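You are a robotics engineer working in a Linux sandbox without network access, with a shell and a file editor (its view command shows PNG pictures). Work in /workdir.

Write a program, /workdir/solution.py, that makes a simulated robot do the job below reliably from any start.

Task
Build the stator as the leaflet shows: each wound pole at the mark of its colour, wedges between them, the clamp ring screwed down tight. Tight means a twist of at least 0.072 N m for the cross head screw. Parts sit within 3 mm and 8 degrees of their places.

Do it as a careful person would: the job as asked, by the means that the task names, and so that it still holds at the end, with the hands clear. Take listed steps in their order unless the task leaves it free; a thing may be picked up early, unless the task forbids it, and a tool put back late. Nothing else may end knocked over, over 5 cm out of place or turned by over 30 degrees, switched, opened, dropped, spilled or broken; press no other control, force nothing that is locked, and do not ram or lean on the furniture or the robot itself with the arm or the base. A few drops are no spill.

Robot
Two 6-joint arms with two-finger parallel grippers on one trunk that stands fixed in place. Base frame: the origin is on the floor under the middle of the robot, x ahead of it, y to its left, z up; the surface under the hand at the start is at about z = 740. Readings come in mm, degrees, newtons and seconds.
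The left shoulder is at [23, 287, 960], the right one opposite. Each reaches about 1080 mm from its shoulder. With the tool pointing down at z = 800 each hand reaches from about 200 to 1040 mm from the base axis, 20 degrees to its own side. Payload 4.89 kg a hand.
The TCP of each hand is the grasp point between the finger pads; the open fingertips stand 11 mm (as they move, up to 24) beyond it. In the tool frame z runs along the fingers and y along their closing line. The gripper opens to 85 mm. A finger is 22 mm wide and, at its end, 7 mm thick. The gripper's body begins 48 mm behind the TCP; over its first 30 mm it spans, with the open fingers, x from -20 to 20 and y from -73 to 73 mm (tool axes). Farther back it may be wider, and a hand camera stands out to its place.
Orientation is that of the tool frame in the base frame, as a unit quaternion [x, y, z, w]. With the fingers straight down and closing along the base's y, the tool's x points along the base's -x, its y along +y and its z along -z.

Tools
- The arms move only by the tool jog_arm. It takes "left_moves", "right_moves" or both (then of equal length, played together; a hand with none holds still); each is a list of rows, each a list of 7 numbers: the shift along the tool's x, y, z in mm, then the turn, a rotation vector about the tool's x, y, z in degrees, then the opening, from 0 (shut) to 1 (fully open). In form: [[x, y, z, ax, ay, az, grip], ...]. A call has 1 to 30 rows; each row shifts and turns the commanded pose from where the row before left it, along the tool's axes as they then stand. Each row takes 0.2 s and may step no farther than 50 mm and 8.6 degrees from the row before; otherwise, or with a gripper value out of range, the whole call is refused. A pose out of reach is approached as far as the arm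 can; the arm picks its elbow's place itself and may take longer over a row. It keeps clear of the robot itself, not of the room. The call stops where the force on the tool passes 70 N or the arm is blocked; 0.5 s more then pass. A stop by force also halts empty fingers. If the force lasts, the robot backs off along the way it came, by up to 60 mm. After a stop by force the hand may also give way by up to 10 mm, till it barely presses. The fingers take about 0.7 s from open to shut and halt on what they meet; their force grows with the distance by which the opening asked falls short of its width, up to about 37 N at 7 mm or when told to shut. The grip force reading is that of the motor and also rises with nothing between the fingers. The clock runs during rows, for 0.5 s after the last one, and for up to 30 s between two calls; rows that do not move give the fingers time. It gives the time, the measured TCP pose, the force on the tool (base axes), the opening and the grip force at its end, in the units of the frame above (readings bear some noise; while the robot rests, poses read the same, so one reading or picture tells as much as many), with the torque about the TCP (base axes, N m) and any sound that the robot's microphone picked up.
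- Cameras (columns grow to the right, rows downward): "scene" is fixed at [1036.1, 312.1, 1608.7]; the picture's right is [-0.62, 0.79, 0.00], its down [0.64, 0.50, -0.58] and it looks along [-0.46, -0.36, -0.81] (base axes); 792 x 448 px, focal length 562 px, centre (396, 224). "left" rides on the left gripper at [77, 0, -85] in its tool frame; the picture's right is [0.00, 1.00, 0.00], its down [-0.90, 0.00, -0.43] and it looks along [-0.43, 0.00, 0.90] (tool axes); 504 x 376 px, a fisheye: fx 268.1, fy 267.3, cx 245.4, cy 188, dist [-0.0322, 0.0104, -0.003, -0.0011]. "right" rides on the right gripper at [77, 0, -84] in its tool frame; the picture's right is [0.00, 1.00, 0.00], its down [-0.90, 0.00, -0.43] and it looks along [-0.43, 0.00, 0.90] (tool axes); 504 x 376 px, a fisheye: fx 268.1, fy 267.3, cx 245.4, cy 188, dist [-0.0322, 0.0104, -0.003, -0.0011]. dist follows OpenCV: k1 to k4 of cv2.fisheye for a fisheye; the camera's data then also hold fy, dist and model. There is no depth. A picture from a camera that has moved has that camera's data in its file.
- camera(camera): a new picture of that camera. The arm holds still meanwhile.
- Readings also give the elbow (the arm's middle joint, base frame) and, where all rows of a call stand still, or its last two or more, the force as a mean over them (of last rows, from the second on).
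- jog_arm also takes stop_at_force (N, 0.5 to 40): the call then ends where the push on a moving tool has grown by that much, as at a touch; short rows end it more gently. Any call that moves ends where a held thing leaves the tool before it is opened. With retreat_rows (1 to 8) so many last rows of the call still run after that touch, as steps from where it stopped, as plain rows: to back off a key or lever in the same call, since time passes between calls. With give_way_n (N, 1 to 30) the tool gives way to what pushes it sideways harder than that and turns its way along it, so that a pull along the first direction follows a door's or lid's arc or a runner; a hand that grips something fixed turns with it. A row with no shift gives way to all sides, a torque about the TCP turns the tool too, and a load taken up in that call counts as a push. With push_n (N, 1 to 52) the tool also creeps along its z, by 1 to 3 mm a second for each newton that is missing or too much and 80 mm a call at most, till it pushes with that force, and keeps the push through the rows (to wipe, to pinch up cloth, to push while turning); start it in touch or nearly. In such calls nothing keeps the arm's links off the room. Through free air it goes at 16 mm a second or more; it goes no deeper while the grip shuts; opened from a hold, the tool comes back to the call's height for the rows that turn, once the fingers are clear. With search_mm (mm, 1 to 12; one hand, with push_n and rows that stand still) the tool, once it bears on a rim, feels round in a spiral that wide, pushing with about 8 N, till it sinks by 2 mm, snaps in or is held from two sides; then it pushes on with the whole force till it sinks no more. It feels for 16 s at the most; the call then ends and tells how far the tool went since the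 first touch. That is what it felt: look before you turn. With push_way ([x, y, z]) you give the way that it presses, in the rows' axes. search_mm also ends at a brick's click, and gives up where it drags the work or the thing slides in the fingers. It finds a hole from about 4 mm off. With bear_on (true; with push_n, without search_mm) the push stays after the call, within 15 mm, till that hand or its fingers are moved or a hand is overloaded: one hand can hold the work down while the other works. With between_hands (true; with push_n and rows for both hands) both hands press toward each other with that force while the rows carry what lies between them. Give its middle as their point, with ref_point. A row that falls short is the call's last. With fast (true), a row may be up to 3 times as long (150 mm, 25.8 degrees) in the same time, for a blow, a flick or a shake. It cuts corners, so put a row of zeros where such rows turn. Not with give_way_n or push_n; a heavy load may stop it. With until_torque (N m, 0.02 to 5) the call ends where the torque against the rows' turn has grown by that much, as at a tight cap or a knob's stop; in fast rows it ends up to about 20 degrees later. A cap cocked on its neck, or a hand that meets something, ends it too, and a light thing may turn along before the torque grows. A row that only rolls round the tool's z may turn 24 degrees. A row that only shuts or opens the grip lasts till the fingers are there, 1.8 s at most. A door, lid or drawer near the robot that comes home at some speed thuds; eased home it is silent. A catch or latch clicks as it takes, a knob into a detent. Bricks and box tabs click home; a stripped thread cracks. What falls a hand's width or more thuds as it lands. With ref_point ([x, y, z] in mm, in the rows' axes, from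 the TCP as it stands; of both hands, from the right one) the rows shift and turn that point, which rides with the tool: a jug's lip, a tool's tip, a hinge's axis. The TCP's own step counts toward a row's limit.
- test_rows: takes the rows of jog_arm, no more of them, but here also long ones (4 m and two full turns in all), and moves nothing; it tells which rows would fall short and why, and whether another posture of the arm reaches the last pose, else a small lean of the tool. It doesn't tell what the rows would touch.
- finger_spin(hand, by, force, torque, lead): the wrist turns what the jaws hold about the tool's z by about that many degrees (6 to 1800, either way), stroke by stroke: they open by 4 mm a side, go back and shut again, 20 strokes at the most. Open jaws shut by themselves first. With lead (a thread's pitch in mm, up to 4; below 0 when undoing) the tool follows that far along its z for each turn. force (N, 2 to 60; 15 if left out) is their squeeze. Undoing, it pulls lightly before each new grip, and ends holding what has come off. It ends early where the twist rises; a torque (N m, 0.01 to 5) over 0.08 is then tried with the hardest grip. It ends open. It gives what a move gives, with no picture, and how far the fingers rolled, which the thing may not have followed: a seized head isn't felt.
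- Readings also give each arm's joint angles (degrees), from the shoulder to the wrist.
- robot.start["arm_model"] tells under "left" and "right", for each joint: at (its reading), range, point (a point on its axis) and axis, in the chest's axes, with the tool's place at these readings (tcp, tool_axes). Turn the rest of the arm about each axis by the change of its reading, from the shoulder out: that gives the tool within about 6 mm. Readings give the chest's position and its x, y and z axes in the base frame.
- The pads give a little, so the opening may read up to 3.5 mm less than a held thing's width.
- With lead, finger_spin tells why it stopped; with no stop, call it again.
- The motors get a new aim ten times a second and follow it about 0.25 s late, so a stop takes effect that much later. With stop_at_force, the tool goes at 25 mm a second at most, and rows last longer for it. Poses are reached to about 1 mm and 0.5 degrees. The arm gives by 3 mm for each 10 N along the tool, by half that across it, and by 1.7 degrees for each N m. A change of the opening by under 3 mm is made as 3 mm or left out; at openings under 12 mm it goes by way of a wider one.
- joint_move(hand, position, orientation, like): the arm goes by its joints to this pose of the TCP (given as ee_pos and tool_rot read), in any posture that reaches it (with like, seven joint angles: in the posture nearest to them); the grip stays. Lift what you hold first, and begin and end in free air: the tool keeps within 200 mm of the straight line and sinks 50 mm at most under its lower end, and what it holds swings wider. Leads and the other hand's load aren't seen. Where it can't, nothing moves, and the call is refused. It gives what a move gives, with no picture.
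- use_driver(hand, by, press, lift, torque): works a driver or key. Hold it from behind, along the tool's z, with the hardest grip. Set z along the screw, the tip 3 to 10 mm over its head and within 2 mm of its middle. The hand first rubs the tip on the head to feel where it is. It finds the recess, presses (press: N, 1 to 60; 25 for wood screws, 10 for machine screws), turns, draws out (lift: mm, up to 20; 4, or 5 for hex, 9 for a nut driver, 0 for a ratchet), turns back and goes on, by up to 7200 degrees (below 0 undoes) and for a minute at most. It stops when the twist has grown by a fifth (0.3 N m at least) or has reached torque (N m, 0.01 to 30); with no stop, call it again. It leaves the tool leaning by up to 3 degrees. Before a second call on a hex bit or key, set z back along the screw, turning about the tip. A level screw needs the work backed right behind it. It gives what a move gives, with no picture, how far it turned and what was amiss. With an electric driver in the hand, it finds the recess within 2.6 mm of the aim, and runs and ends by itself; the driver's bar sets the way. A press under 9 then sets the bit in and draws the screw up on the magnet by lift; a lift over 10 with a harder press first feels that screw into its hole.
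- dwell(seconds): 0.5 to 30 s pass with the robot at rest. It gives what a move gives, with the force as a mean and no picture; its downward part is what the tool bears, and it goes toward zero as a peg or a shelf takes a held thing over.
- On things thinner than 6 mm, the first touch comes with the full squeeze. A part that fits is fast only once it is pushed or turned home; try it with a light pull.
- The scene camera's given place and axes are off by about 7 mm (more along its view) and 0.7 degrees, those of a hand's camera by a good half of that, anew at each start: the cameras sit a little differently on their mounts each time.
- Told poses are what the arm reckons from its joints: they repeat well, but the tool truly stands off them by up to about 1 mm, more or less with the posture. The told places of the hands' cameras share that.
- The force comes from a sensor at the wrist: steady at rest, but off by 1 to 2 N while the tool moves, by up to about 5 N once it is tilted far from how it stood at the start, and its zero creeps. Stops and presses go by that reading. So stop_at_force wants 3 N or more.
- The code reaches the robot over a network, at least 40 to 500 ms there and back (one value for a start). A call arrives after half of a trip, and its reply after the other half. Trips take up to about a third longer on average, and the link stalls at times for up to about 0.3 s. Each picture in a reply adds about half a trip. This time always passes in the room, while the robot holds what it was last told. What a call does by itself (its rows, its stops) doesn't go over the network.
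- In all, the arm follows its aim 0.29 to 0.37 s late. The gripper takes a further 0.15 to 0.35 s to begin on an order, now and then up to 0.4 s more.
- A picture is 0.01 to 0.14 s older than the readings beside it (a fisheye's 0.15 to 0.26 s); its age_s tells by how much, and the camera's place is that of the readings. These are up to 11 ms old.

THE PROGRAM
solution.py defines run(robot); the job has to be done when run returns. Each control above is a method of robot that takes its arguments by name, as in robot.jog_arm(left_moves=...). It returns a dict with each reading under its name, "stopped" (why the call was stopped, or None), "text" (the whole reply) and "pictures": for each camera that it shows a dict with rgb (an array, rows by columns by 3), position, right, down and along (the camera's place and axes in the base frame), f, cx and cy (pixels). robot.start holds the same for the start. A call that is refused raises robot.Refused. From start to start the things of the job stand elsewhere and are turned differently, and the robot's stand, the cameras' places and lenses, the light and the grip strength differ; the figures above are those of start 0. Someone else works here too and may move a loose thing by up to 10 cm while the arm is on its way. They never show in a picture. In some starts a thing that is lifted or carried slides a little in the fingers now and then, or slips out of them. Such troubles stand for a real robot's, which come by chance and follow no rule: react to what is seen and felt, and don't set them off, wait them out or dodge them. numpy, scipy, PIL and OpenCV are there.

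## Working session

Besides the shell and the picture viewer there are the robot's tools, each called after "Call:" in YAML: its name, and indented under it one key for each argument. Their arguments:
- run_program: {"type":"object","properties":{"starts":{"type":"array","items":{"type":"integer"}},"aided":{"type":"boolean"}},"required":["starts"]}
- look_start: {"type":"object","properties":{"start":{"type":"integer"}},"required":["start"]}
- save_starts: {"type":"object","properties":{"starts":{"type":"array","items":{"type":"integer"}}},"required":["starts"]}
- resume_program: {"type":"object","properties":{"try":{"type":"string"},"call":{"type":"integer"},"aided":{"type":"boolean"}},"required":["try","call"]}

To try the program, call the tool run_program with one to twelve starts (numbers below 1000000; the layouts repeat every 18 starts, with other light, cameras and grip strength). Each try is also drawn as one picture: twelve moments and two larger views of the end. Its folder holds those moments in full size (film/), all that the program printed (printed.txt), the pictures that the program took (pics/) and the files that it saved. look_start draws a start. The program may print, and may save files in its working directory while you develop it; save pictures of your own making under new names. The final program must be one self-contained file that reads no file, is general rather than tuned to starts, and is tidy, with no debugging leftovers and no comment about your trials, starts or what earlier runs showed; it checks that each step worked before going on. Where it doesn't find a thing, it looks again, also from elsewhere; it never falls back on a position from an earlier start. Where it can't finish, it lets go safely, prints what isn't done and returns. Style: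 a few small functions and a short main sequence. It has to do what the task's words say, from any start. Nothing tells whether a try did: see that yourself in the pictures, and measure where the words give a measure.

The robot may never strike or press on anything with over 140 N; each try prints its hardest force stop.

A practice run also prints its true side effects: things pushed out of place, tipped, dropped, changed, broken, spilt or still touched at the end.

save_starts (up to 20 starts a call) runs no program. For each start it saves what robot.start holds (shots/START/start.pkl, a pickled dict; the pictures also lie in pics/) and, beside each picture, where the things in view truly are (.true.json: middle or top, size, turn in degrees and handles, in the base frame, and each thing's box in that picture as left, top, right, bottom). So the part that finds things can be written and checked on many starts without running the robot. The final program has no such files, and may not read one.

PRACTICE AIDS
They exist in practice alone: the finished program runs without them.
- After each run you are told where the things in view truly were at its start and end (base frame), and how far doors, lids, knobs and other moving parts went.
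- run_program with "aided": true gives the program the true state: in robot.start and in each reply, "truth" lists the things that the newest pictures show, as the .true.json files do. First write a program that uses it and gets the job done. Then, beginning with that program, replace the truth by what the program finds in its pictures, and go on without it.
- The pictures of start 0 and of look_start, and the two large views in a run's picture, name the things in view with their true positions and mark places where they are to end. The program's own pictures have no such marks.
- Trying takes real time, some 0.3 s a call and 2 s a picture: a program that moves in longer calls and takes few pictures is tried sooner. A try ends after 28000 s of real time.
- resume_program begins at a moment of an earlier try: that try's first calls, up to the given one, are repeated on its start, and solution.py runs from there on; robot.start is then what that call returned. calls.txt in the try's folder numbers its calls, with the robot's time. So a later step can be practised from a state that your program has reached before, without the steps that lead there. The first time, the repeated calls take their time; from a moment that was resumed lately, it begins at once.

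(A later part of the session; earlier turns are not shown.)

View /tmp/sc0.png

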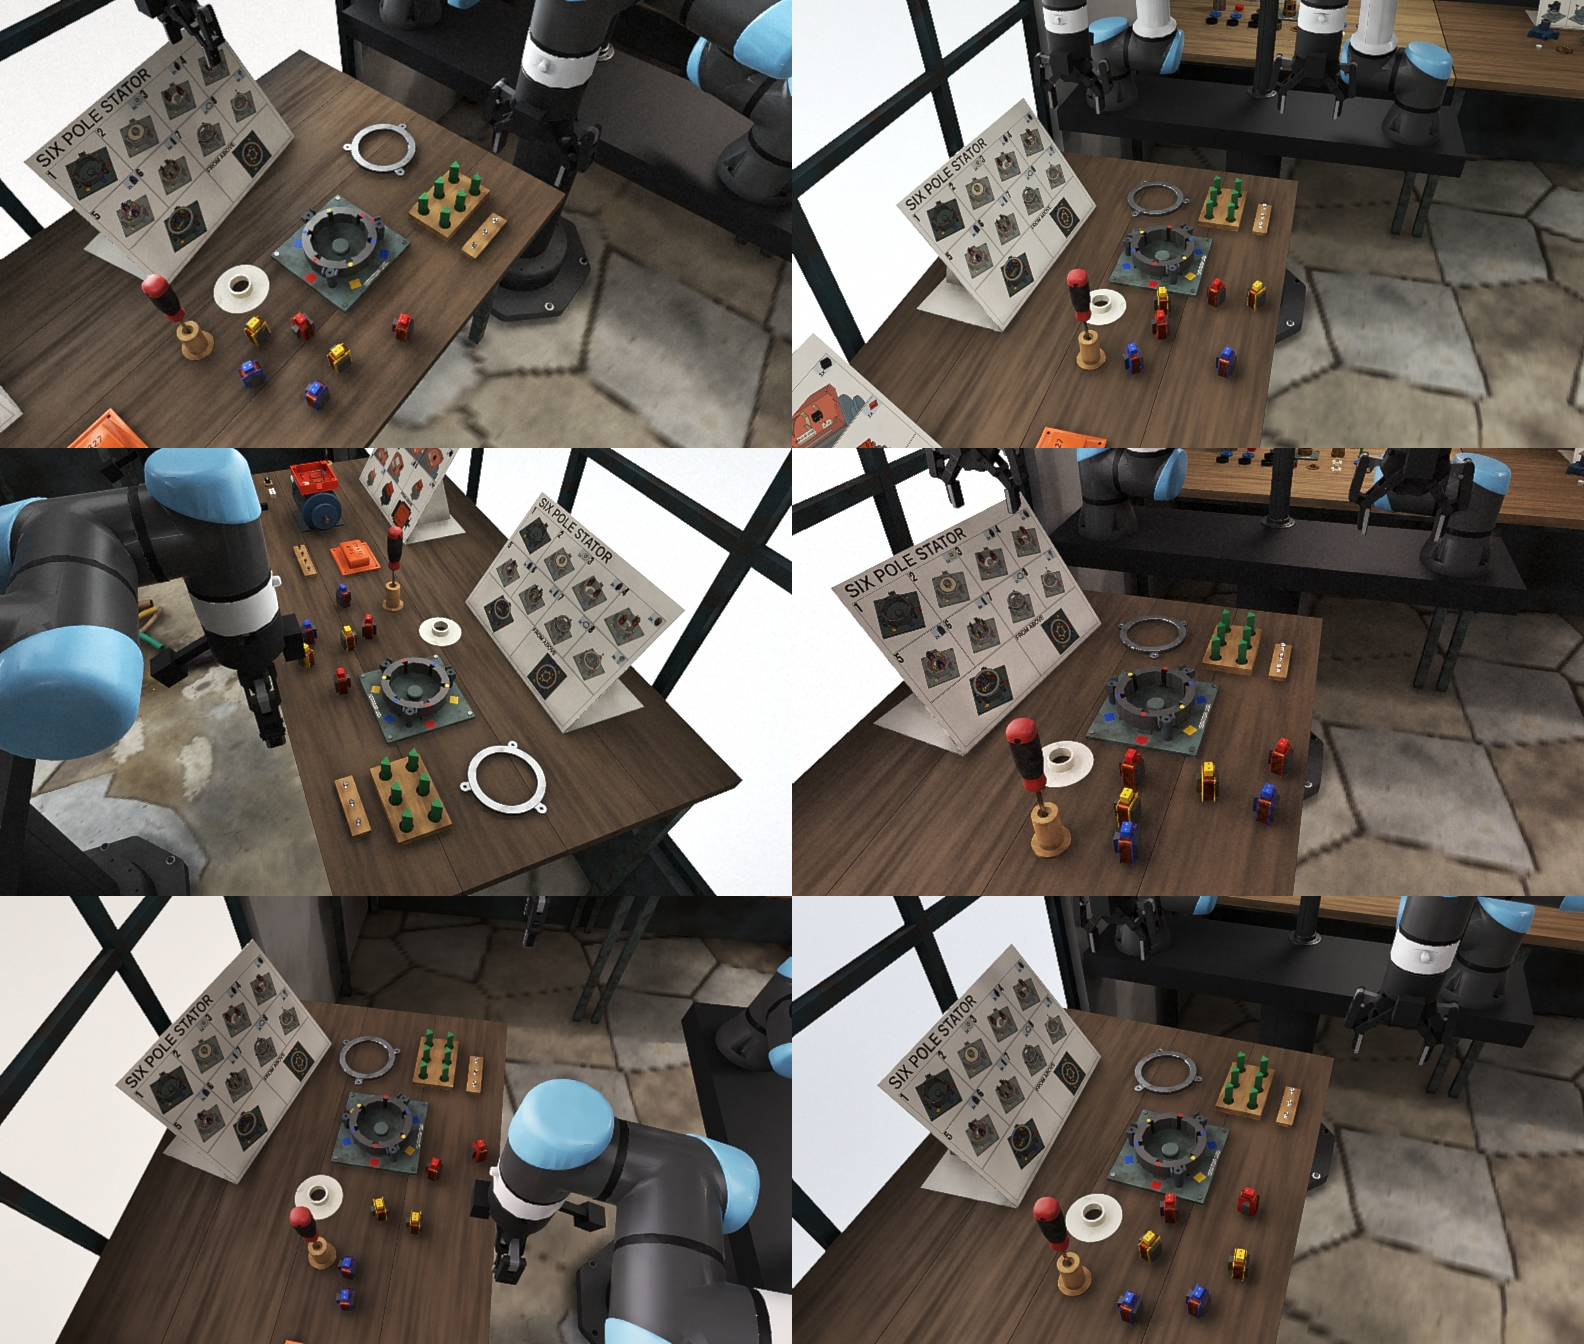

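View /tmp/sc1.png

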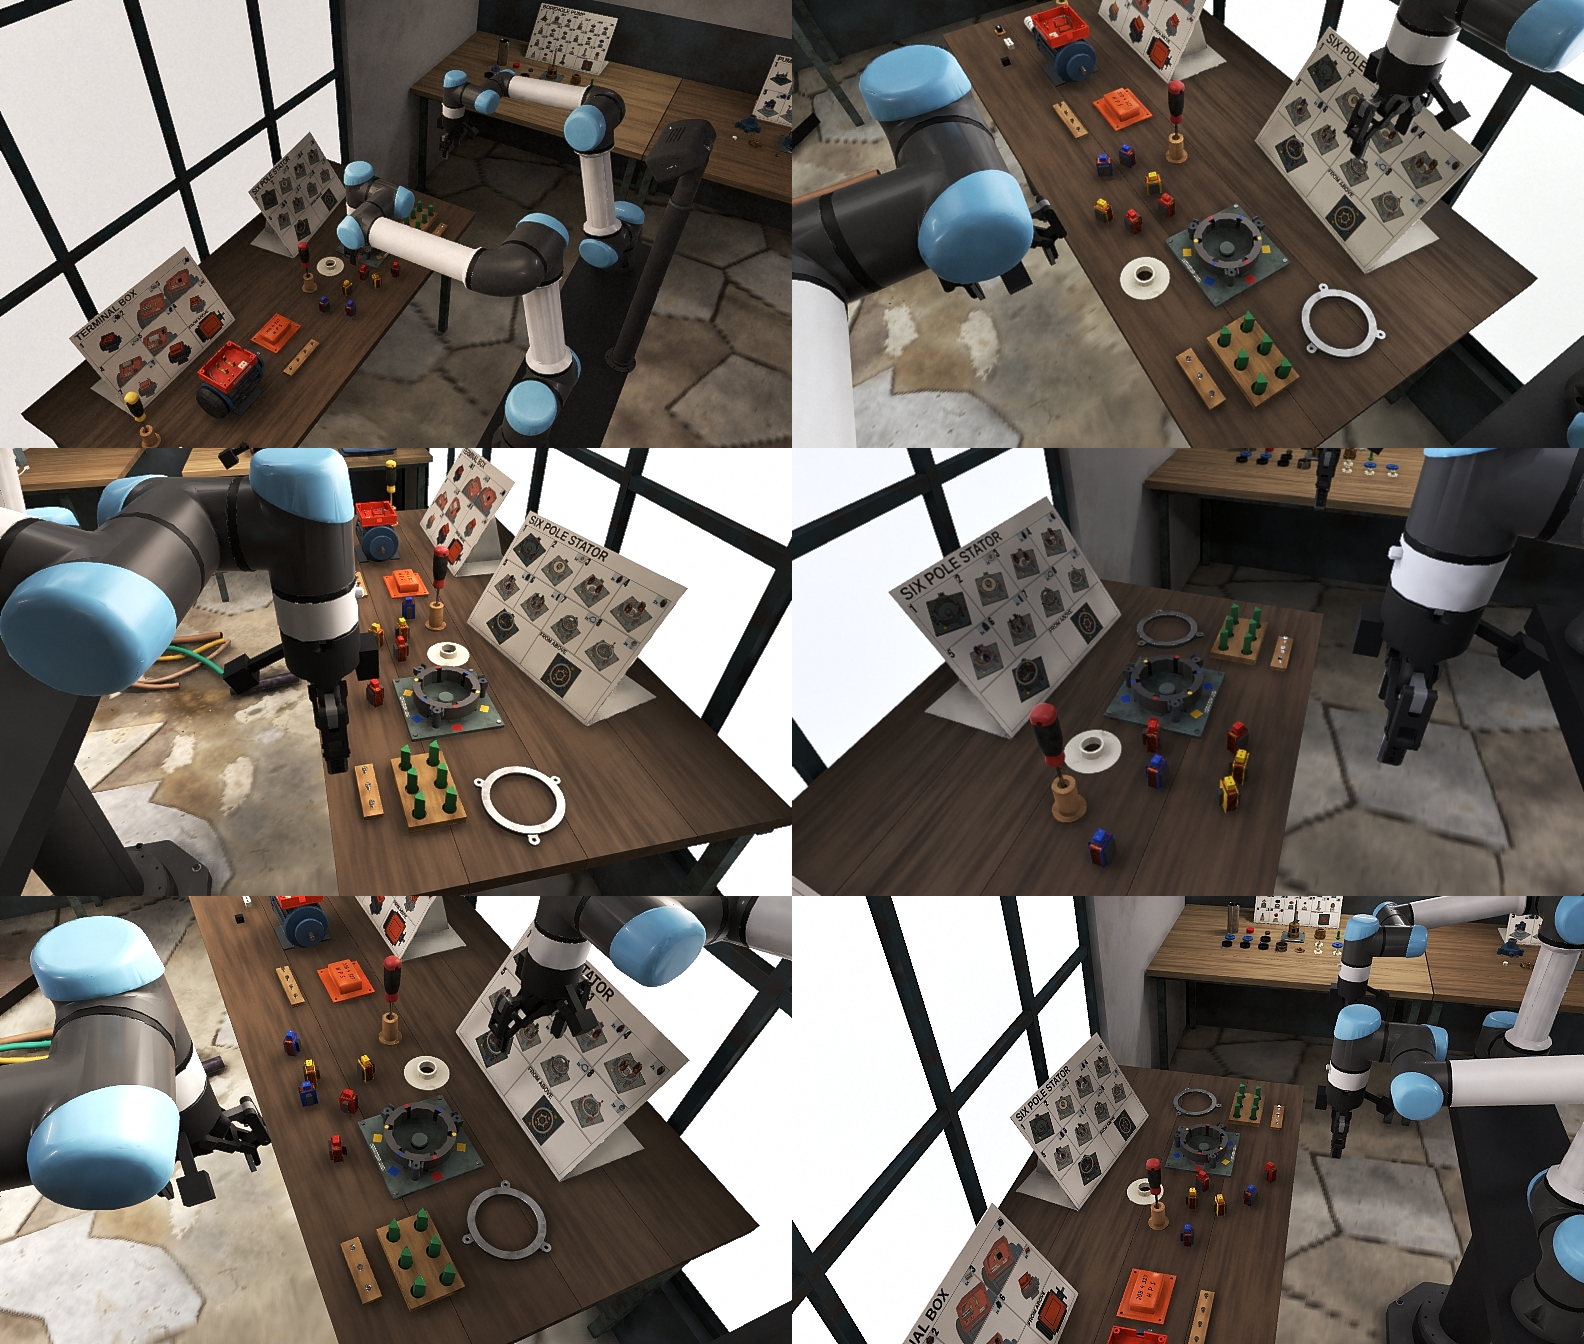

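View /tmp/sc2.png

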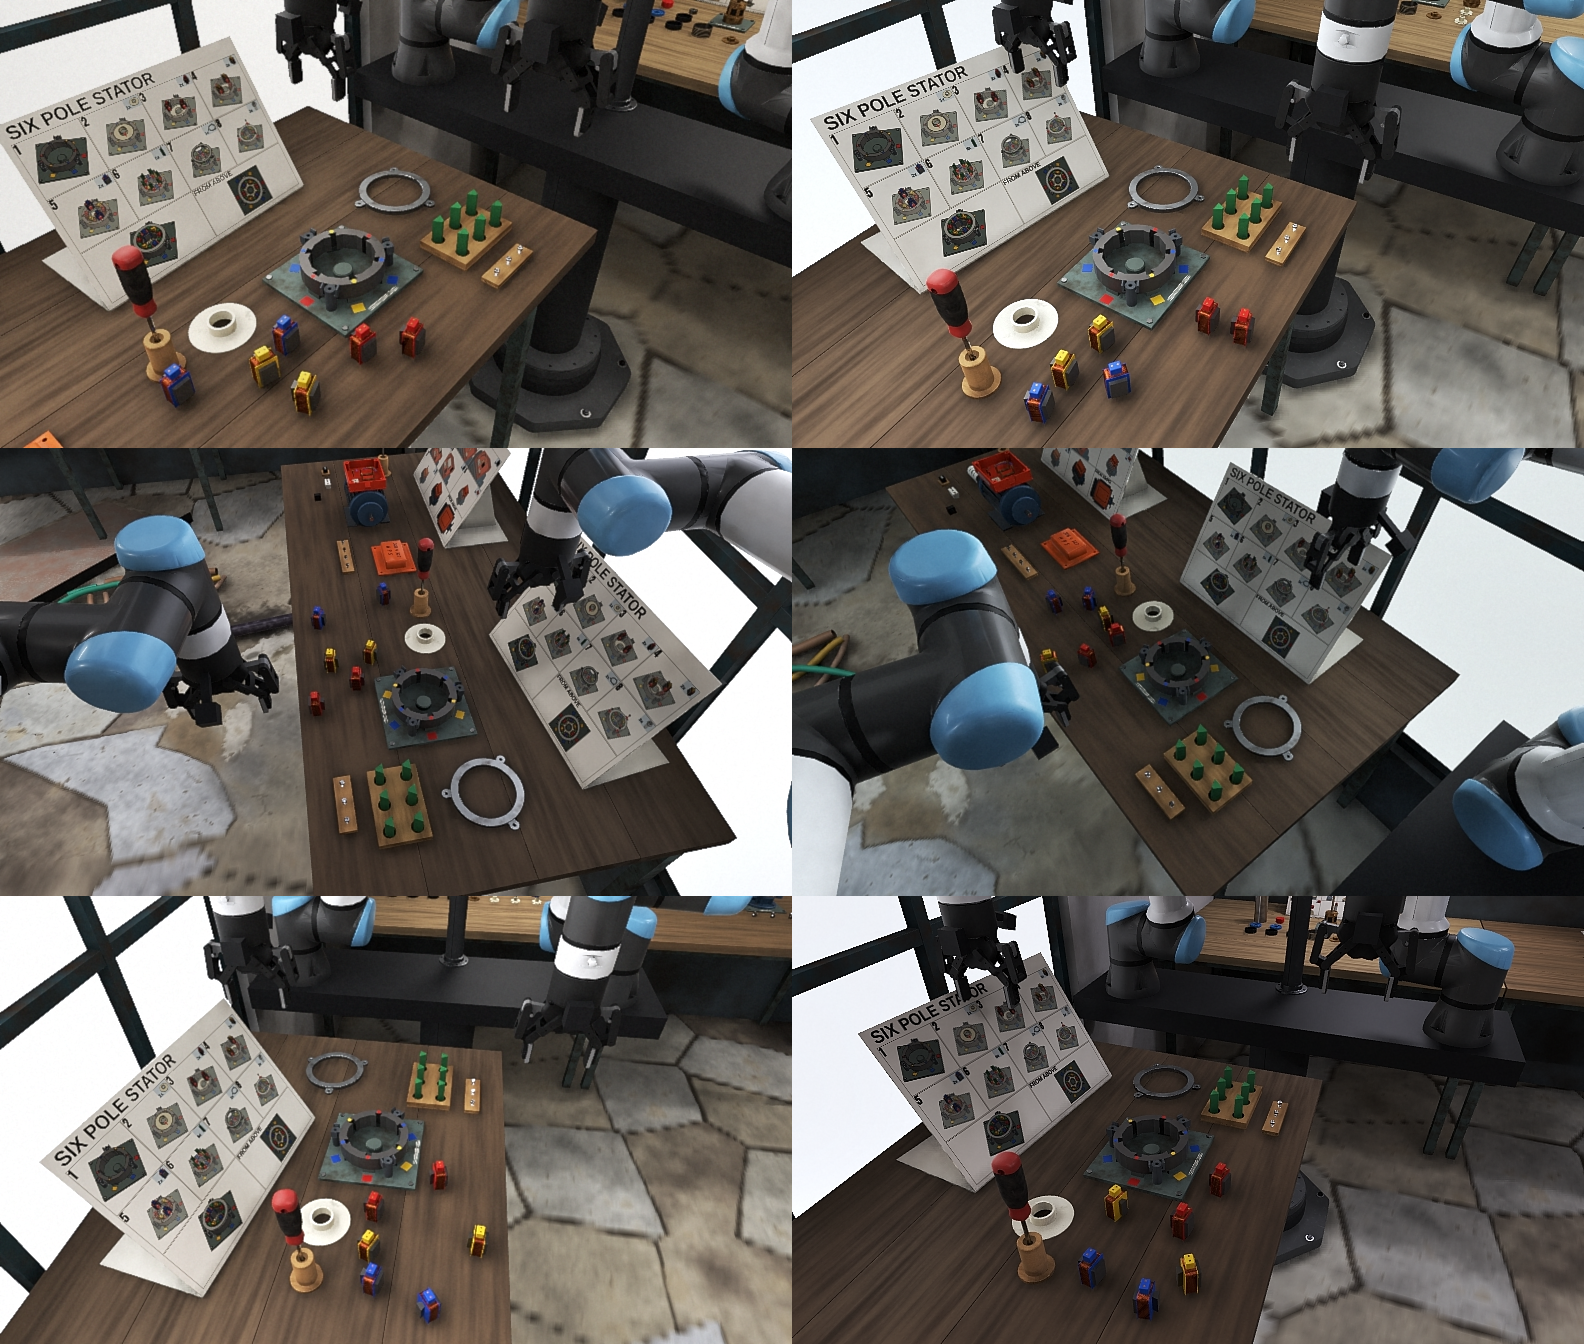

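View /tmp/leaf.png

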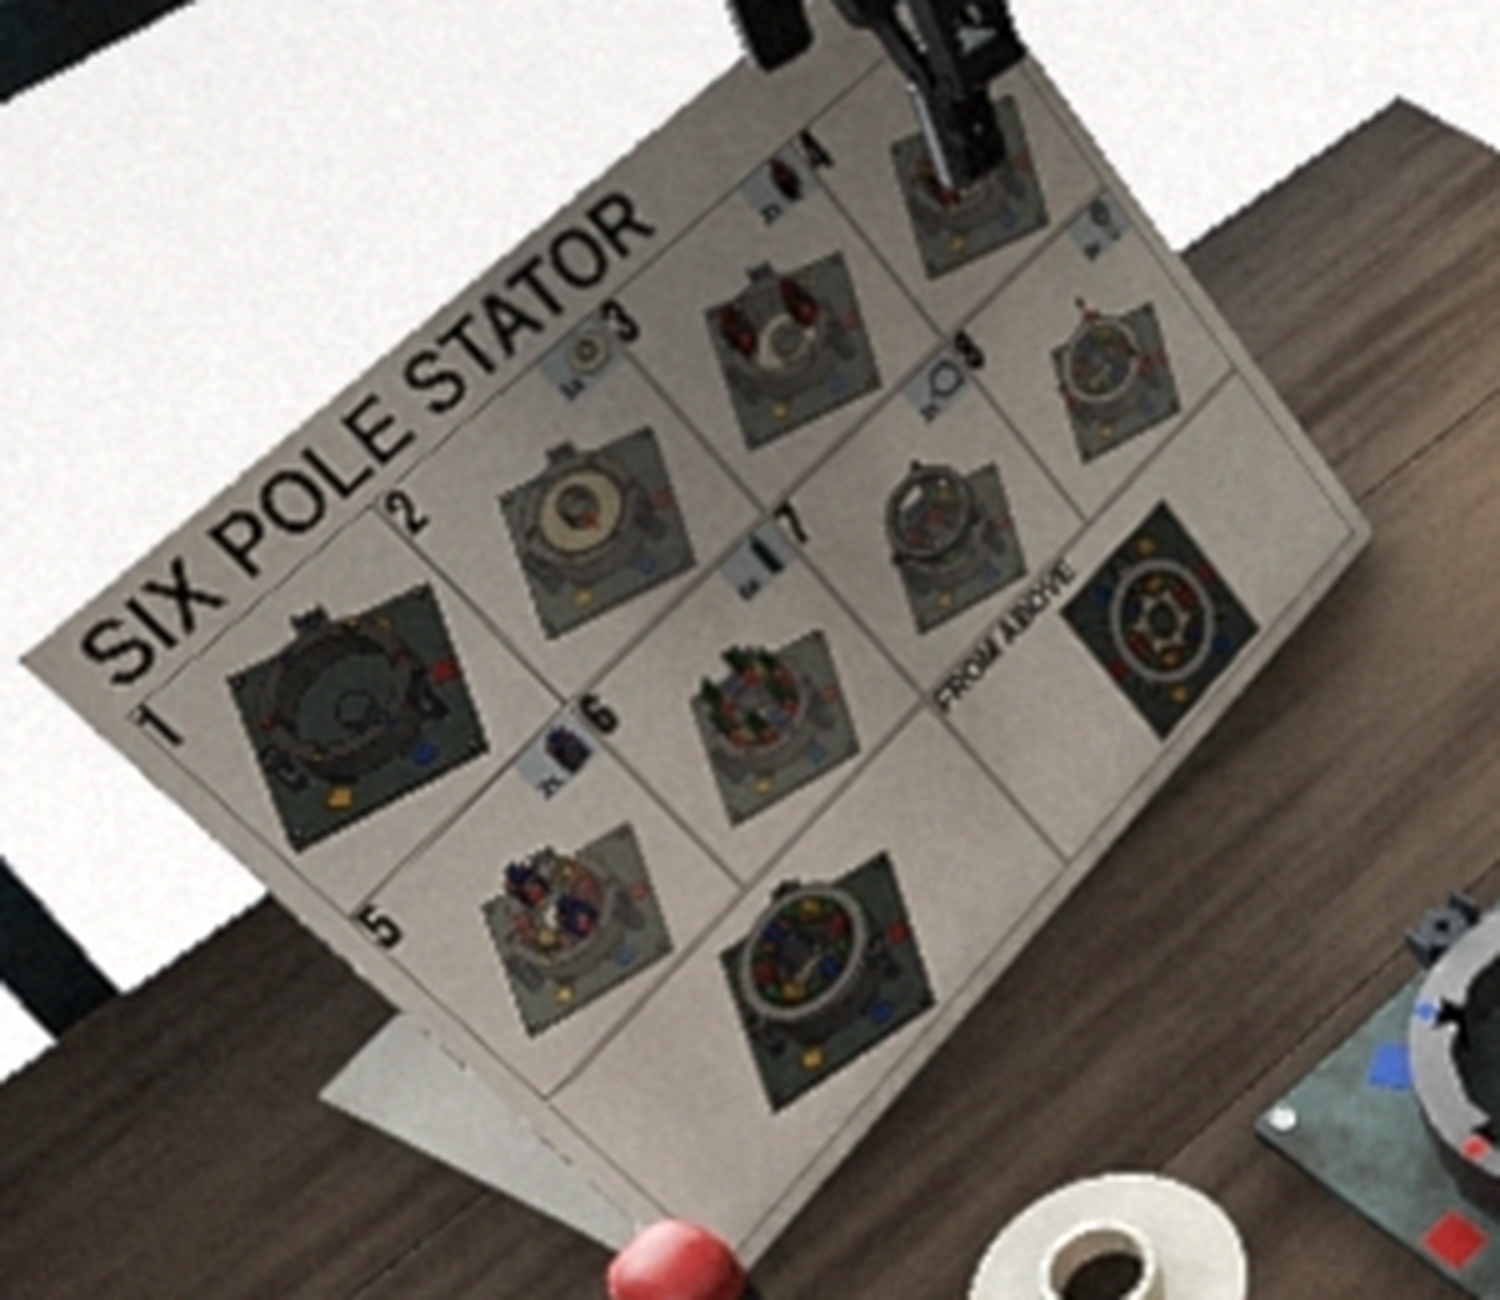

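```bash
cd /workdir; python3 -c "
import pickle,json
for i in range(18):
    s=pickle.load(open(f'shots/{i}/start.pkl','rb'))
    print('==',i,'L',s['left_ee_pos'],s['left_tool_rot'],'R',s['right_ee_pos'],s['right_tool_rot'],'chest',s['chest position'], 'cam',s['pictures']['scene']['position'],s['pictures']['scene']['f'])
    T={}
    for c in ['scene','left','right']:
        for t in json.load(open(f'shots/{i}/pics/000_{c}.true.json'))['things']:
            T[(t['name'],tuple(t['centre']))]=t
    print('   ',' | '.join(f\"{n[:8]} {c[0]:.0f},{c[1]:.0f},{c[2]:.0f} y{t['yaw']:.0f}\" for (n,c),t in sorted(T.items())))
"
```

```text
== 0 L [541.3, 146.0, 1068.0] [-0.001, 1.0, 0.0, 0.0] R [667.5, -377.0, 1073.6] [0.0, 1.0, -0.001, 0.0] chest [0.2, 0.1, 959.8] cam [1036.1  312.1 1608.7] 561.5
    blue wou 889,43,768 y-84 | blue wou 929,-60,768 y-112 | clamp ri 405,-217,745 y96 | cross he 470,75,753 y-180 | cross he 506,75,753 y-180 | insulati 830,-200,749 y-5 | red woun 718,76,768 y-68 | red woun 822,-53,768 y-7 | slot wed 400,-44,771 y-90 | slot wed 400,6,771 y-90 | slot wed 450,-44,771 y-90 | slot wed 450,6,771 y-90 | slot wed 500,-44,771 y-90 | slot wed 500,6,771 y-90 | yellow w 823,29,768 y-100 | yellow w 873,-108,768 y-88
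== 1 L [605.8, 147.4, 1105.5] [-0.001, 1.0, 0.0, -0.001] R [623.2, -289.2, 1074.9] [0.0, 1.0, 0.0, 0.0] chest [0.0, 0.0, 960.0] cam [1614.4  146.4 1607.5] 615.4
    blue wou 920,66,768 y-103 | blue wou 950,-95,768 y-57 | clamp ri 453,-192,745 y-114 | cross he 470,75,753 y-180 | cross he 506,75,753 y-180 | insulati 818,-200,749 y121 | red woun 754,17,768 y-112 | red woun 862,-67,768 y-67 | slot wed 400,-44,771 y-90 | slot wed 400,6,771 y-90 | slot wed 450,-44,771 y-90 | slot wed 450,6,771 y-90 | slot wed 500,-44,771 y-90 | slot wed 500,6,771 y-90 | yellow w 743,95,768 y-119 | yellow w 802,-80,768 y-70
== 2 L [528.8, 186.9, 1053.9] [0.0, 1.0, 0.0, 0.001] R [585.5, -283.7, 1047.0] [0.0, 1.0, 0.0, 0.0] chest [-0.1, 0.1, 959.8] cam [ 594.1 -674.2 1507.1] 489.5
    blue wou 706,145,768 y-1 | blue wou 816,243,768 y13 | clamp ri 950,-318,745 y-39 | cross he 675,-316,753 y-90 | cross he 675,-280,753 y-90 | insulati 995,73,749 y-117 | red woun 735,-21,768 y-5 | red woun 838,116,768 y-21 | slot wed 744,-350,771 y0 | slot wed 744,-300,771 y0 | slot wed 744,-250,771 y0 | slot wed 794,-350,771 y0 | slot wed 794,-300,771 y0 | slot wed 794,-250,771 y0 | yellow w 680,73,768 y-144 | yellow w 783,95,768 y3
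== 3 L [584.6, 218.3, 1070.2] [0.0, 1.0, 0.0, 0.0] R [626.9, -379.4, 1071.2] [-0.001, 1.0, -0.001, 0.001] chest [-0.3, -0.2, 959.9] cam [1359.8  115.3 1379.6] 560.5
    blue wou 836,95,768 y-100 | blue wou 942,-69,768 y-83 | clamp ri 432,-197,745 y169 | cross he 470,75,753 y-180 | cross he 506,75,753 y-180 | insulati 812,-221,749 y-141 | red woun 743,104,768 y-107 | red woun 817,-105,768 y-95 | slot wed 400,-44,771 y-90 | slot wed 400,6,771 y-90 | slot wed 450,-44,771 y-90 | slot wed 450,6,771 y-90 | slot wed 500,-44,771 y-90 | slot wed 500,6,771 y-90 | yellow w 817,9,768 y-75 | yellow w 889,-87,768 y-95
== 4 L [633.1, 202.5, 1009.0] [0.0, 1.0, 0.0, 0.0] R [621.2, -377.7, 1079.5] [0.0, 1.0, -0.001, 0.0] chest [0.1, 0.1, 960.0] cam [ 730.2  441.8 1626.2] 465.6
    blue wou 859,271,768 y6 | blue wou 868,216,768 y-4 | clamp ri 940,-284,745 y-4 | cross he 675,-280,753 y-90 | cross he 675,-244,753 y-90 | insulati 962,82,749 y0 | red woun 652,-63,768 y25 | red woun 740,-6,768 y-12 | slot wed 744,-350,771 y0 | slot wed 744,-300,771 y0 | slot wed 744,-250,771 y0 | slot wed 794,-350,771 y0 | slot wed 794,-300,771 y0 | slot wed 794,-250,771 y0 | yellow w 762,113,768 y5 | yellow w 833,98,768 y23
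== 5 L [621.4, 214.2, 1005.3] [0.001, 1.0, 0.0, 0.0] R [537.7, -257.1, 1055.5] [0.0, 1.0, 0.0, 0.0] chest [-0.0, 0.1, 960.0] cam [1320.1  127.4 1525.9] 529.4
    blue wou 981,22,768 y-100 | blue wou 1020,-71,768 y-93 | clamp ri 501,-207,745 y-120 | cross he 520,75,753 y180 | cross he 556,75,753 y180 | insulati 881,-196,749 y-129 | red woun 790,53,768 y-5 | red woun 840,-71,768 y-74 | slot wed 450,-45,771 y-90 | slot wed 450,5,771 y-90 | slot wed 500,-45,771 y-90 | slot wed 500,5,771 y-90 | slot wed 550,-45,771 y-90 | slot wed 550,5,771 y-90 | yellow w 905,65,768 y-83 | yellow w 918,-78,768 y-109
== 6 L [653.2, 250.9, 1090.5] [0.0, 1.0, 0.001, 0.0] R [695.0, -390.3, 1056.1] [0.0, 1.0, -0.001, 0.0] chest [0.1, 0.2, 960.0] cam [ -98.  1290.3 2311.6] 615.4
    blue wou 738,219,768 y7 | blue wou 824,250,768 y-1 | clamp ri 942,-299,745 y-24 | cross he 675,-280,753 y-90 | cross he 675,-244,753 y-90 | insulati 926,73,749 y135 | red woun 703,-10,768 y17 | red woun 792,59,768 y5 | slot wed 744,-350,771 y0 | slot wed 744,-300,771 y0 | slot wed 744,-250,771 y0 | slot wed 794,-350,771 y0 | slot wed 794,-300,771 y0 | slot wed 794,-250,771 y0 | yellow w 733,68,768 y56 | yellow w 802,149,768 y-11
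== 7 L [609.6, 262.8, 1064.2] [0.0, 1.0, 0.0, -0.001] R [528.2, -279.9, 1076.2] [0.001, 1.0, 0.0, -0.001] chest [0.1, 0.1, 959.8] cam [ 218.7  258.  1586.6] 504.2
    blue wou 991,-68,768 y-65 | blue wou 992,-9,768 y-28 | clamp ri 428,-200,745 y-111 | cross he 470,75,753 y180 | cross he 506,75,753 y180 | insulati 698,54,749 y-167 | red woun 815,-69,768 y-75 | red woun 816,12,768 y-84 | slot wed 400,-45,771 y-90 | slot wed 400,5,771 y-90 | slot wed 450,-45,771 y-90 | slot wed 450,5,771 y-90 | slot wed 500,-45,771 y-90 | slot wed 500,5,771 y-90 | yellow w 875,51,768 y-63 | yellow w 885,-75,768 y-20
== 8 L [596.3, 123.2, 1085.0] [0.0, 1.0, 0.0, 0.0] R [624.3, -410.2, 1016.5] [0.0, 1.0, 0.0, 0.0] chest [-0.1, 0.1, 960.0] cam [ 620.7 -815.3 1405. ] 494.5
    blue wou 660,103,768 y81 | blue wou 867,252,768 y-95 | clamp ri 919,-361,745 y170 | cross he 675,-316,753 y-90 | cross he 675,-280,753 y-90 | insulati 920,74,749 y-99 | red woun 727,-56,768 y20 | red woun 811,83,768 y4 | slot wed 745,-350,771 y0 | slot wed 745,-300,771 y0 | slot wed 745,-250,771 y0 | slot wed 795,-350,771 y0 | slot wed 795,-300,771 y0 | slot wed 795,-250,771 y0 | yellow w 765,150,768 y42 | yellow w 828,157,768 y-175
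== 9 L [528.6, 186.7, 1033.8] [-0.001, 1.0, 0.0, -0.001] R [651.9, -438.7, 1029.3] [0.0, 1.0, 0.0, 0.0] chest [-0.2, -0.1, 959.8] cam [ 614.6  589.8 1395.2] 505.3
    blue wou 815,110,768 y-9 | blue wou 843,256,768 y-6 | clamp ri 940,-287,745 y-28 | cross he 675,-280,753 y-90 | cross he 675,-244,753 y-90 | insulati 941,81,749 y-81 | red woun 710,2,768 y-28 | red woun 846,42,768 y8 | slot wed 745,-350,771 y0 | slot wed 745,-300,771 y0 | slot wed 745,-250,771 y0 | slot wed 795,-350,771 y0 | slot wed 795,-300,771 y0 | slot wed 795,-250,771 y0 | yellow w 692,62,768 y0 | yellow w 697,119,768 y31
== 10 L [515.0, 221.2, 1071.6] [0.0, 1.0, 0.0, 0.0] R [605.8, -261.8, 1019.9] [0.0, 1.0, 0.0, 0.0] chest [0.1, -0.2, 960.2] cam [ 164.9  153.  1565.6] 526.9
    blue wou 839,47,768 y175 | blue wou 988,36,768 y-122 | clamp ri 460,-191,745 y-119 | cross he 470,75,753 y180 | cross he 506,75,753 y180 | insulati 822,-206,749 y-178 | red woun 695,35,768 y-104 | red woun 791,-20,768 y137 | slot wed 400,-45,771 y-90 | slot wed 400,5,771 y-90 | slot wed 450,-45,771 y-90 | slot wed 450,5,771 y-90 | slot wed 500,-45,771 y-90 | slot wed 500,5,771 y-90 | yellow w 861,-85,768 y-84 | yellow w 892,24,768 y-99
== 11 L [532.9, 279.7, 1068.3] [0.001, 1.0, 0.0, 0.0] R [522.1, -204.4, 1058.8] [0.001, 1.0, 0.0, -0.001] chest [0.3, -0.2, 960.1] cam [ 615.2 1296.  1912.3] 615.4
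    blue wou 711,179,768 y-26 | blue wou 841,343,768 y6 | clamp ri 939,-198,745 y-30 | cross sc 927,294,848 y-109 | insulati 986,197,749 y180 | red woun 671,86,768 y49 | red woun 839,154,768 y-122 | slot wed 744,-250,771 y0 | slot wed 744,-200,771 y0 | slot wed 744,-150,771 y0 | slot wed 794,-250,771 y0 | slot wed 794,-200,771 y0 | slot wed 794,-150,771 y0 | yellow w 782,230,768 y24 | yellow w 855,221,768 y10
== 12 L [545.1, 129.9, 1071.6] [-0.001, 1.0, 0.0, 0.0] R [566.9, -242.2, 1003.5] [-0.001, 1.0, 0.0, 0.0] chest [-0.1, -0.1, 960.2] cam [1182.7  415.2 1424.4] 615.4
    blue wou 816,-77,768 y-84 | blue wou 964,-121,768 y-88 | clamp ri 436,-205,745 y-109 | cross he 470,75,753 y180 | cross he 506,75,753 y180 | insulati 852,-177,749 y178 | red woun 706,62,768 y-77 | red woun 758,17,768 y-94 | slot wed 400,-45,771 y-90 | slot wed 400,5,771 y-90 | slot wed 450,-45,771 y-90 | slot wed 450,5,771 y-90 | slot wed 500,-45,771 y-90 | slot wed 500,5,771 y-90 | yellow w 866,15,768 y-64 | yellow w 871,-57,768 y-102
== 13 L [589.5, 151.1, 1013.5] [-0.001, 1.0, 0.0, 0.0] R [576.7, -345.0, 1007.2] [0.0, 1.0, 0.0, 0.0] chest [0.0, -0.1, 960.1] cam [1226.9  306.4 1434.9] 579.6
    blue wou 861,-7,768 y-130 | blue wou 942,-73,768 y-70 | clamp ri 456,-197,745 y-110 | cross he 470,75,753 y-180 | cross he 506,75,753 y-180 | insulati 837,-196,749 y-156 | red woun 693,98,768 y-78 | red woun 701,44,768 y-85 | slot wed 400,-44,771 y-90 | slot wed 400,6,771 y-90 | slot wed 450,-44,771 y-90 | slot wed 450,6,771 y-90 | slot wed 500,-44,771 y-90 | slot wed 500,6,771 y-90 | yellow w 810,-72,768 y-97 | yellow w 885,-78,768 y-79
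== 14 L [574.4, 160.7, 1006.3] [0.0, 1.0, 0.0, 0.0] R [646.8, -310.0, 1058.6] [-0.001, 1.0, 0.0, 0.0] chest [0.0, 0.1, 960.0] cam [ 134.4    4.1 1570.9] 480.3
    blue wou 995,29,768 y-112 | blue wou 1051,-140,768 y-76 | clamp ri 502,-243,745 y-128 | cross he 520,25,753 y-180 | cross he 556,25,753 y-180 | insulati 905,-214,749 y87 | red woun 741,56,768 y-94 | red woun 792,-36,768 y-102 | slot wed 450,-94,771 y-90 | slot wed 450,-44,771 y-90 | slot wed 500,-94,771 y-90 | slot wed 500,-44,771 y-90 | slot wed 550,-94,771 y-90 | slot wed 550,-44,771 y-90 | yellow w 854,13,768 y-100 | yellow w 861,-77,768 y-119
== 15 L [534.3, 171.2, 1020.1] [-0.002, 1.0, 0.0, 0.001] R [481.6, -350.1, 1055.3] [-0.001, 1.0, 0.0, 0.0] chest [-0.0, -0.0, 959.9] cam [ 178.1  201.3 1562.4] 475.9
    blue wou 949,-128,768 y-137 | blue wou 994,-58,768 y-92 | clamp ri 452,-231,745 y-161 | cross he 470,25,753 y-180 | cross he 506,25,753 y-180 | insulati 833,-225,749 y164 | red woun 806,-33,768 y-67 | red woun 817,-115,768 y-18 | slot wed 400,-94,771 y-90 | slot wed 400,-44,771 y-90 | slot wed 450,-94,771 y-90 | slot wed 450,-44,771 y-90 | slot wed 500,-94,771 y-90 | slot wed 500,-44,771 y-90 | yellow w 844,37,768 y-20 | yellow w 873,-123,768 y-105
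== 16 L [659.7, 185.5, 999.9] [-0.001, 1.0, 0.0, 0.0] R [613.7, -313.6, 1038.3] [0.0, 1.0, 0.0, 0.0] chest [-0.1, 0.0, 959.9] cam [1323.6    7.7 1459.1] 485.8
    blue wou 949,-69,768 y-104 | blue wou 979,20,768 y-53 | clamp ri 418,-259,745 y153 | cross he 470,75,753 y-180 | cross he 506,75,753 y-180 | insulati 841,-176,749 y177 | red woun 730,17,768 y-77 | red woun 815,-89,768 y-101 | slot wed 400,-44,771 y-90 | slot wed 400,6,771 y-90 | slot wed 450,-44,771 y-90 | slot wed 450,6,771 y-90 | slot wed 500,-44,771 y-90 | slot wed 500,6,771 y-90 | yellow w 859,91,768 y-95 | yellow w 892,-85,768 y-113
== 17 L [530.6, 180.2, 1053.3] [0.0, 1.0, -0.001, 0.0] R [681.0, -382.2, 1022.3] [0.0, 1.0, 0.0, 0.0] chest [0.1, -0.2, 959.9] cam [1328.2  182.7 1349.6] 519.2
    blue wou 936,-90,768 y-99 | blue wou 957,3,768 y100 | clamp ri 423,-192,745 y-116 | cross he 470,75,753 y180 | cross he 506,75,753 y180 | insulati 857,-221,749 y-1 | red woun 705,27,768 y-101 | red woun 813,-1,768 y-96 | slot wed 400,-45,771 y-90 | slot wed 400,5,771 y-90 | slot wed 450,-45,771 y-90 | slot wed 450,5,771 y-90 | slot wed 500,-45,771 y-90 | slot wed 500,5,771 y-90 | yellow w 812,-111,768 y74 | yellow w 902,41,768 y-59
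```

Call:
look_start:
  start: 4

```text
time: 0.0
left_ee_pos: [633.1, 202.5, 1009.0]
left_tool_rot: [0.0, 1.0, 0.0, 0.0]
left_contact_force: [0.0, 0.0, 0.0]
left_torque: [0.0, 0.0, 0.0]
left_gripper_width: 85.1
left_grasp_force: 0.0
left_joint angles: [8.1, 16.9, 0.0, 90.3, 107.2, 90.0, 8.1]
left_elbow: [180.9, 396.0, 1366.9]
right_ee_pos: [621.2, -377.7, 1079.5]
right_tool_rot: [0.0, 1.0, -0.001, 0.0]
right_contact_force: [0.0, 0.0, 0.0]
right_torque: [0.0, 0.0, 0.0]
right_gripper_width: 85.1
right_grasp_force: 0.2
right_joint angles: [-9.4, 8.0, 0.0, 90.7, 98.7, 90.1, -9.4]
right_elbow: [119.0, -423.1, 1381.0]
chest position: [0.1, 0.1, 960.0]
chest axes: [[1.0, -0.0004, 0.0], [0.0004, 1.0, 0.0], [0.0, 0.0, 1.0]]
pictures: runs/002_start4/pics/000_scene.png, runs/002_start4/pics/000_right.png, runs/002_start4/pics/000_left.png
```

View /workdir/runs/002_start4/pics/000_scene.png

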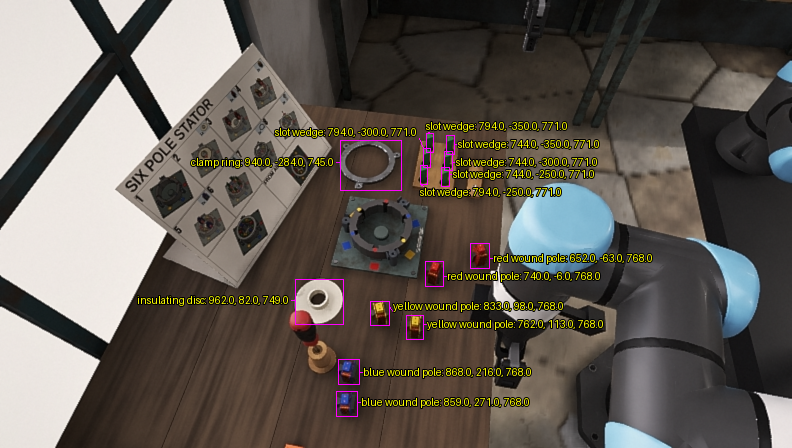

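```bash
cd /workdir; grep -h -o '{"name": "cross sc[^}]*}' shots/*/pics/*.true.json | head; grep -h -o '"name": "[^"]*"' shots/*/pics/*.true.json | sort | uniq -c;  python3 -c "
from PIL import Image
W=Image.new('RGB',(504*3,376*4))
for i,k in enumerate([2,4,6,9,14,1]):
    for j,c in enumerate(['left','right']):
        n=i*2+j
        W.paste(Image.open(f'shots/{k}/pics/000_{c}.png'),((n%3)*504,(n//3)*376))
W.save('/tmp/h.png')
"
```

```text
{"name": "cross screwdriver", "centre": [927.0, 294.0, 848.0], "size": [204.0, 34.0, 31.0], "yaw": -109.0, "tilt": 87, "foot_top_z": [745.0, 951.0], "handles": [[928.0, 298.0, 905.0]], "box": [245, 314, 264, 370]}
{"name": "cross screwdriver", "centre": [927.0, 294.0, 848.0], "size": [204.0, 34.0, 31.0], "yaw": -109.0, "tilt": 87, "foot_top_z": [745.0, 951.0], "handles": [[928.0, 298.0, 905.0]]}
{"name": "cross screwdriver", "centre": [927.0, 294.0, 848.0], "size": [204.0, 34.0, 31.0], "yaw": -109.0, "tilt": 87, "foot_top_z": [745.0, 951.0], "handles": [[928.0, 298.0, 905.0]], "box": [354, 262, 369, 313]}
    108 "name": "blue wound pole"
     54 "name": "clamp ring"
    102 "name": "cross head screw"
      3 "name": "cross screwdriver"
     54 "name": "insulating disc"
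    108 "name": "red wound pole"
    324 "name": "slot wedge"
    108 "name": "yellow wound pole"
```

View /tmp/h.png

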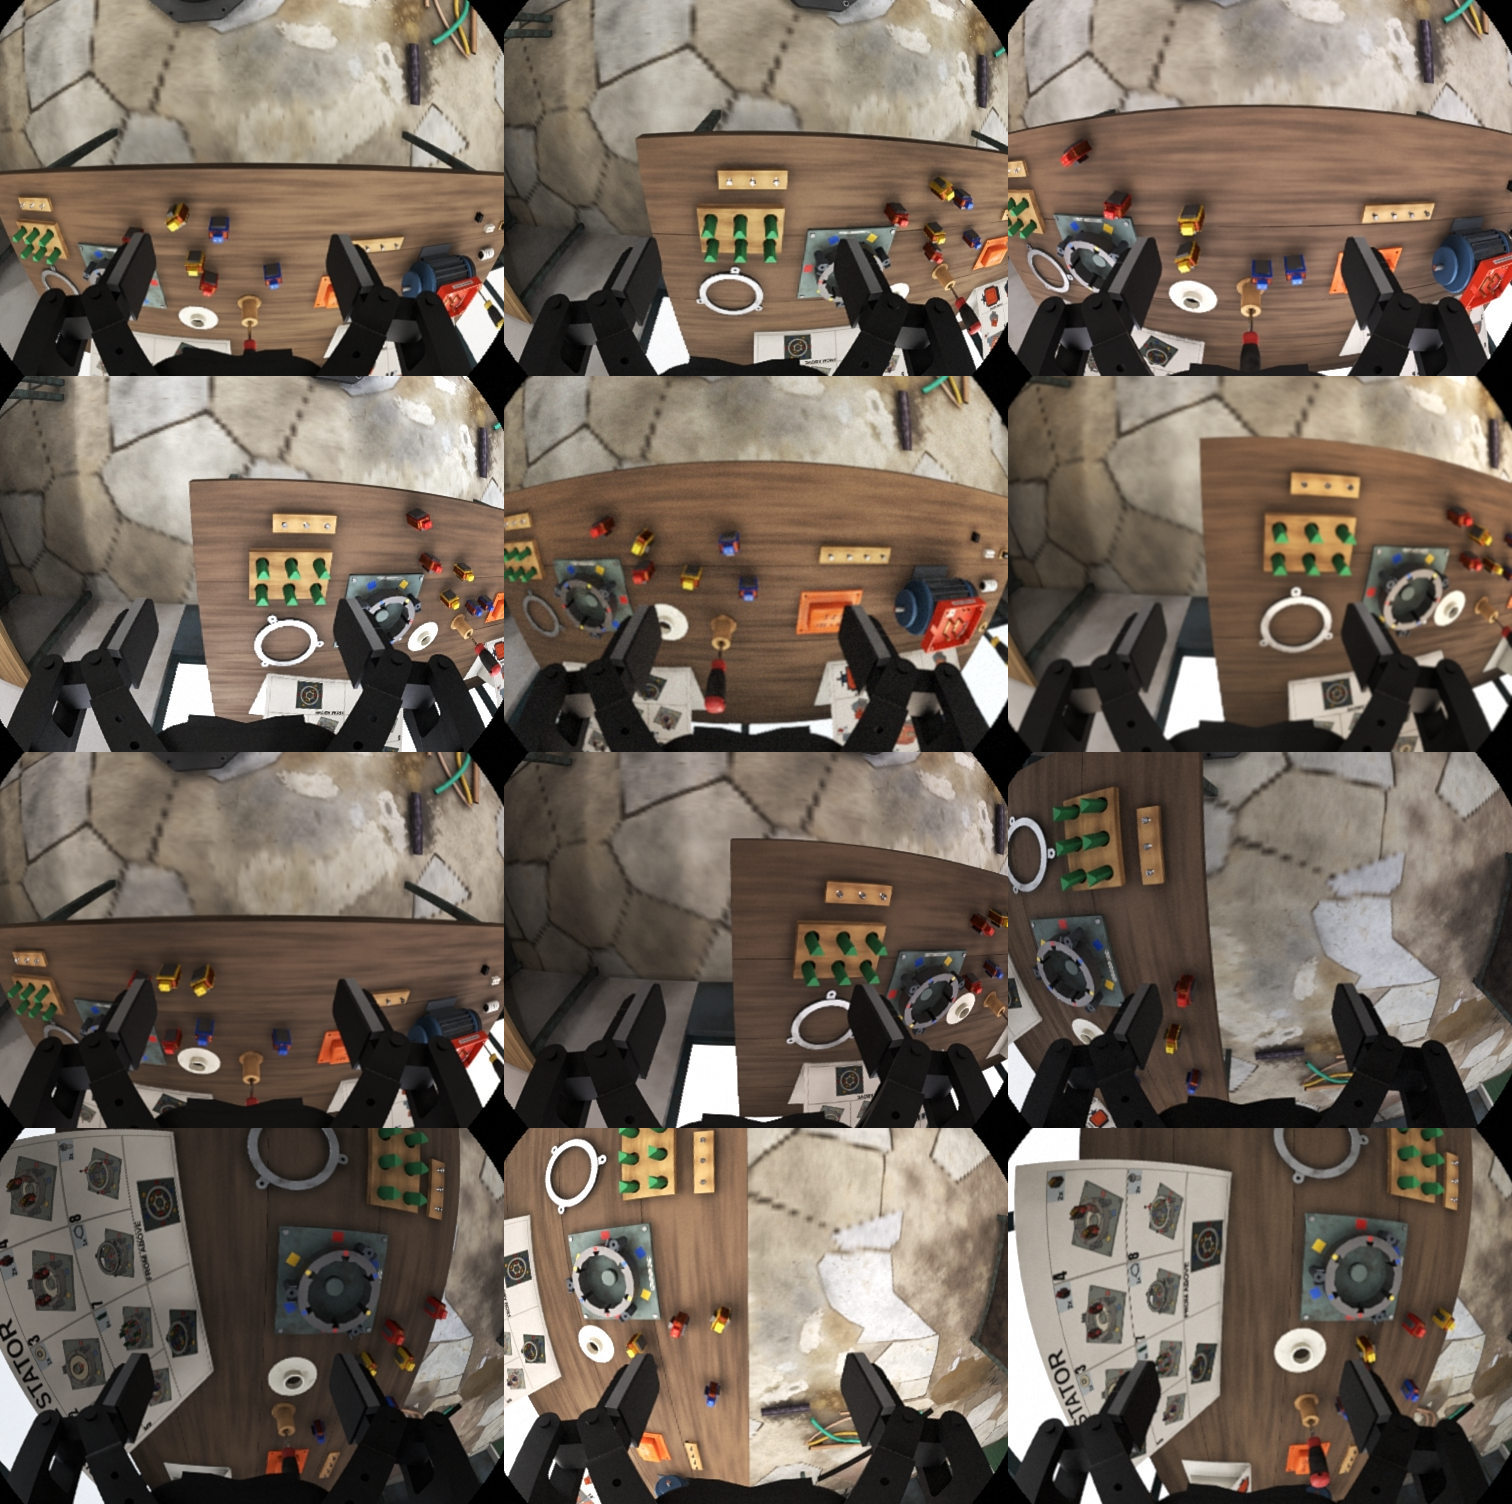

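```bash
mkdir -p /workdir/dev; cd /workdir; cat > dev/base0.py <<'EOF'
import numpy as np, cv2, pickle, time
from scipy.spatial.transform import Rotation as Rot

def down(yaw, tilt=0.0):
    """yaw: direction (deg) in which the camera looks horizontally; tilt: fingers lean that way."""
    R0 = np.array([[-1.,0,0],[0,1,0],[0,0,-1]])
    return Rot.from_euler('z',yaw,degrees=True).as_matrix() @ Rot.from_euler('y',-tilt,degrees=True).as_matrix() @ R0

SHOTS=[]
def shot(robot, hand, tag):
    r=robot.camera(camera=hand)
    p=dict(r['pictures'][hand]); p['tag']=tag; p['hand']=hand
    if hand!='scene':
        p['ee']=r[hand+'_ee_pos']; p['q']=r[hand+'_tool_rot']; p['joints']=r[hand+'_joint angles']
    SHOTS.append(p)
    pickle.dump(SHOTS,open('shots.pkl','wb'))
    return r
def jm(robot,hand,pos,R):
    try:
        r=robot.joint_move(hand=hand,position=[float(v) for v in pos],orientation=Rot.from_matrix(R).as_quat().tolist())
        print('jm',hand,np.round(pos),r['time'],r[hand+'_ee_pos'],r[hand+'_joint angles'],r['stopped'])
        return r
    except robot.Refused as e:
        print('refused',e)
EOF
cat dev/base0.py > solution.py; cat >> solution.py <<'EOF'
def run(robot):
    import os; print(os.getcwd(), os.listdir('.'))
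    r=robot.jog_arm(right_moves=[[0,0,-20,0,0,0,1]])
    print(r['text'], r.keys(), r['pictures'].keys())
    print(robot.test_rows(right_moves=[[-600,0,0,0,0,0,1]])['text'])
    h='left'
    # leaflet
    for x in (620,730,840):
        jm(robot,h,(x,-110,980),down(-90,35)); r=shot(robot,h,'leaf')
    print(r['text'])
    for yaw in (-90,0,90):
        d=np.array([np.cos(np.radians(yaw)),np.sin(np.radians(yaw)),0])
        jm(robot,h,np.array((645,-100,850))+d*40,down(yaw)); shot(robot,h,'housing')
    jm(robot,h,(754,17,830),down(0)); shot(robot,h,'pole')
    jm(robot,h,(754+10,17,830),down(-60)); shot(robot,h,'pole')
    jm(robot,h,(500,6,830),down(0)); shot(robot,h,'wedge')
    jm(robot,h,(490,75,790),down(-90)); shot(robot,h,'screw')
    jm(robot,h,(453,-200,830),down(-90)); shot(robot,h,'ring')
    shot(robot,'scene','scene')
EOF
```

```text
(no output)
```

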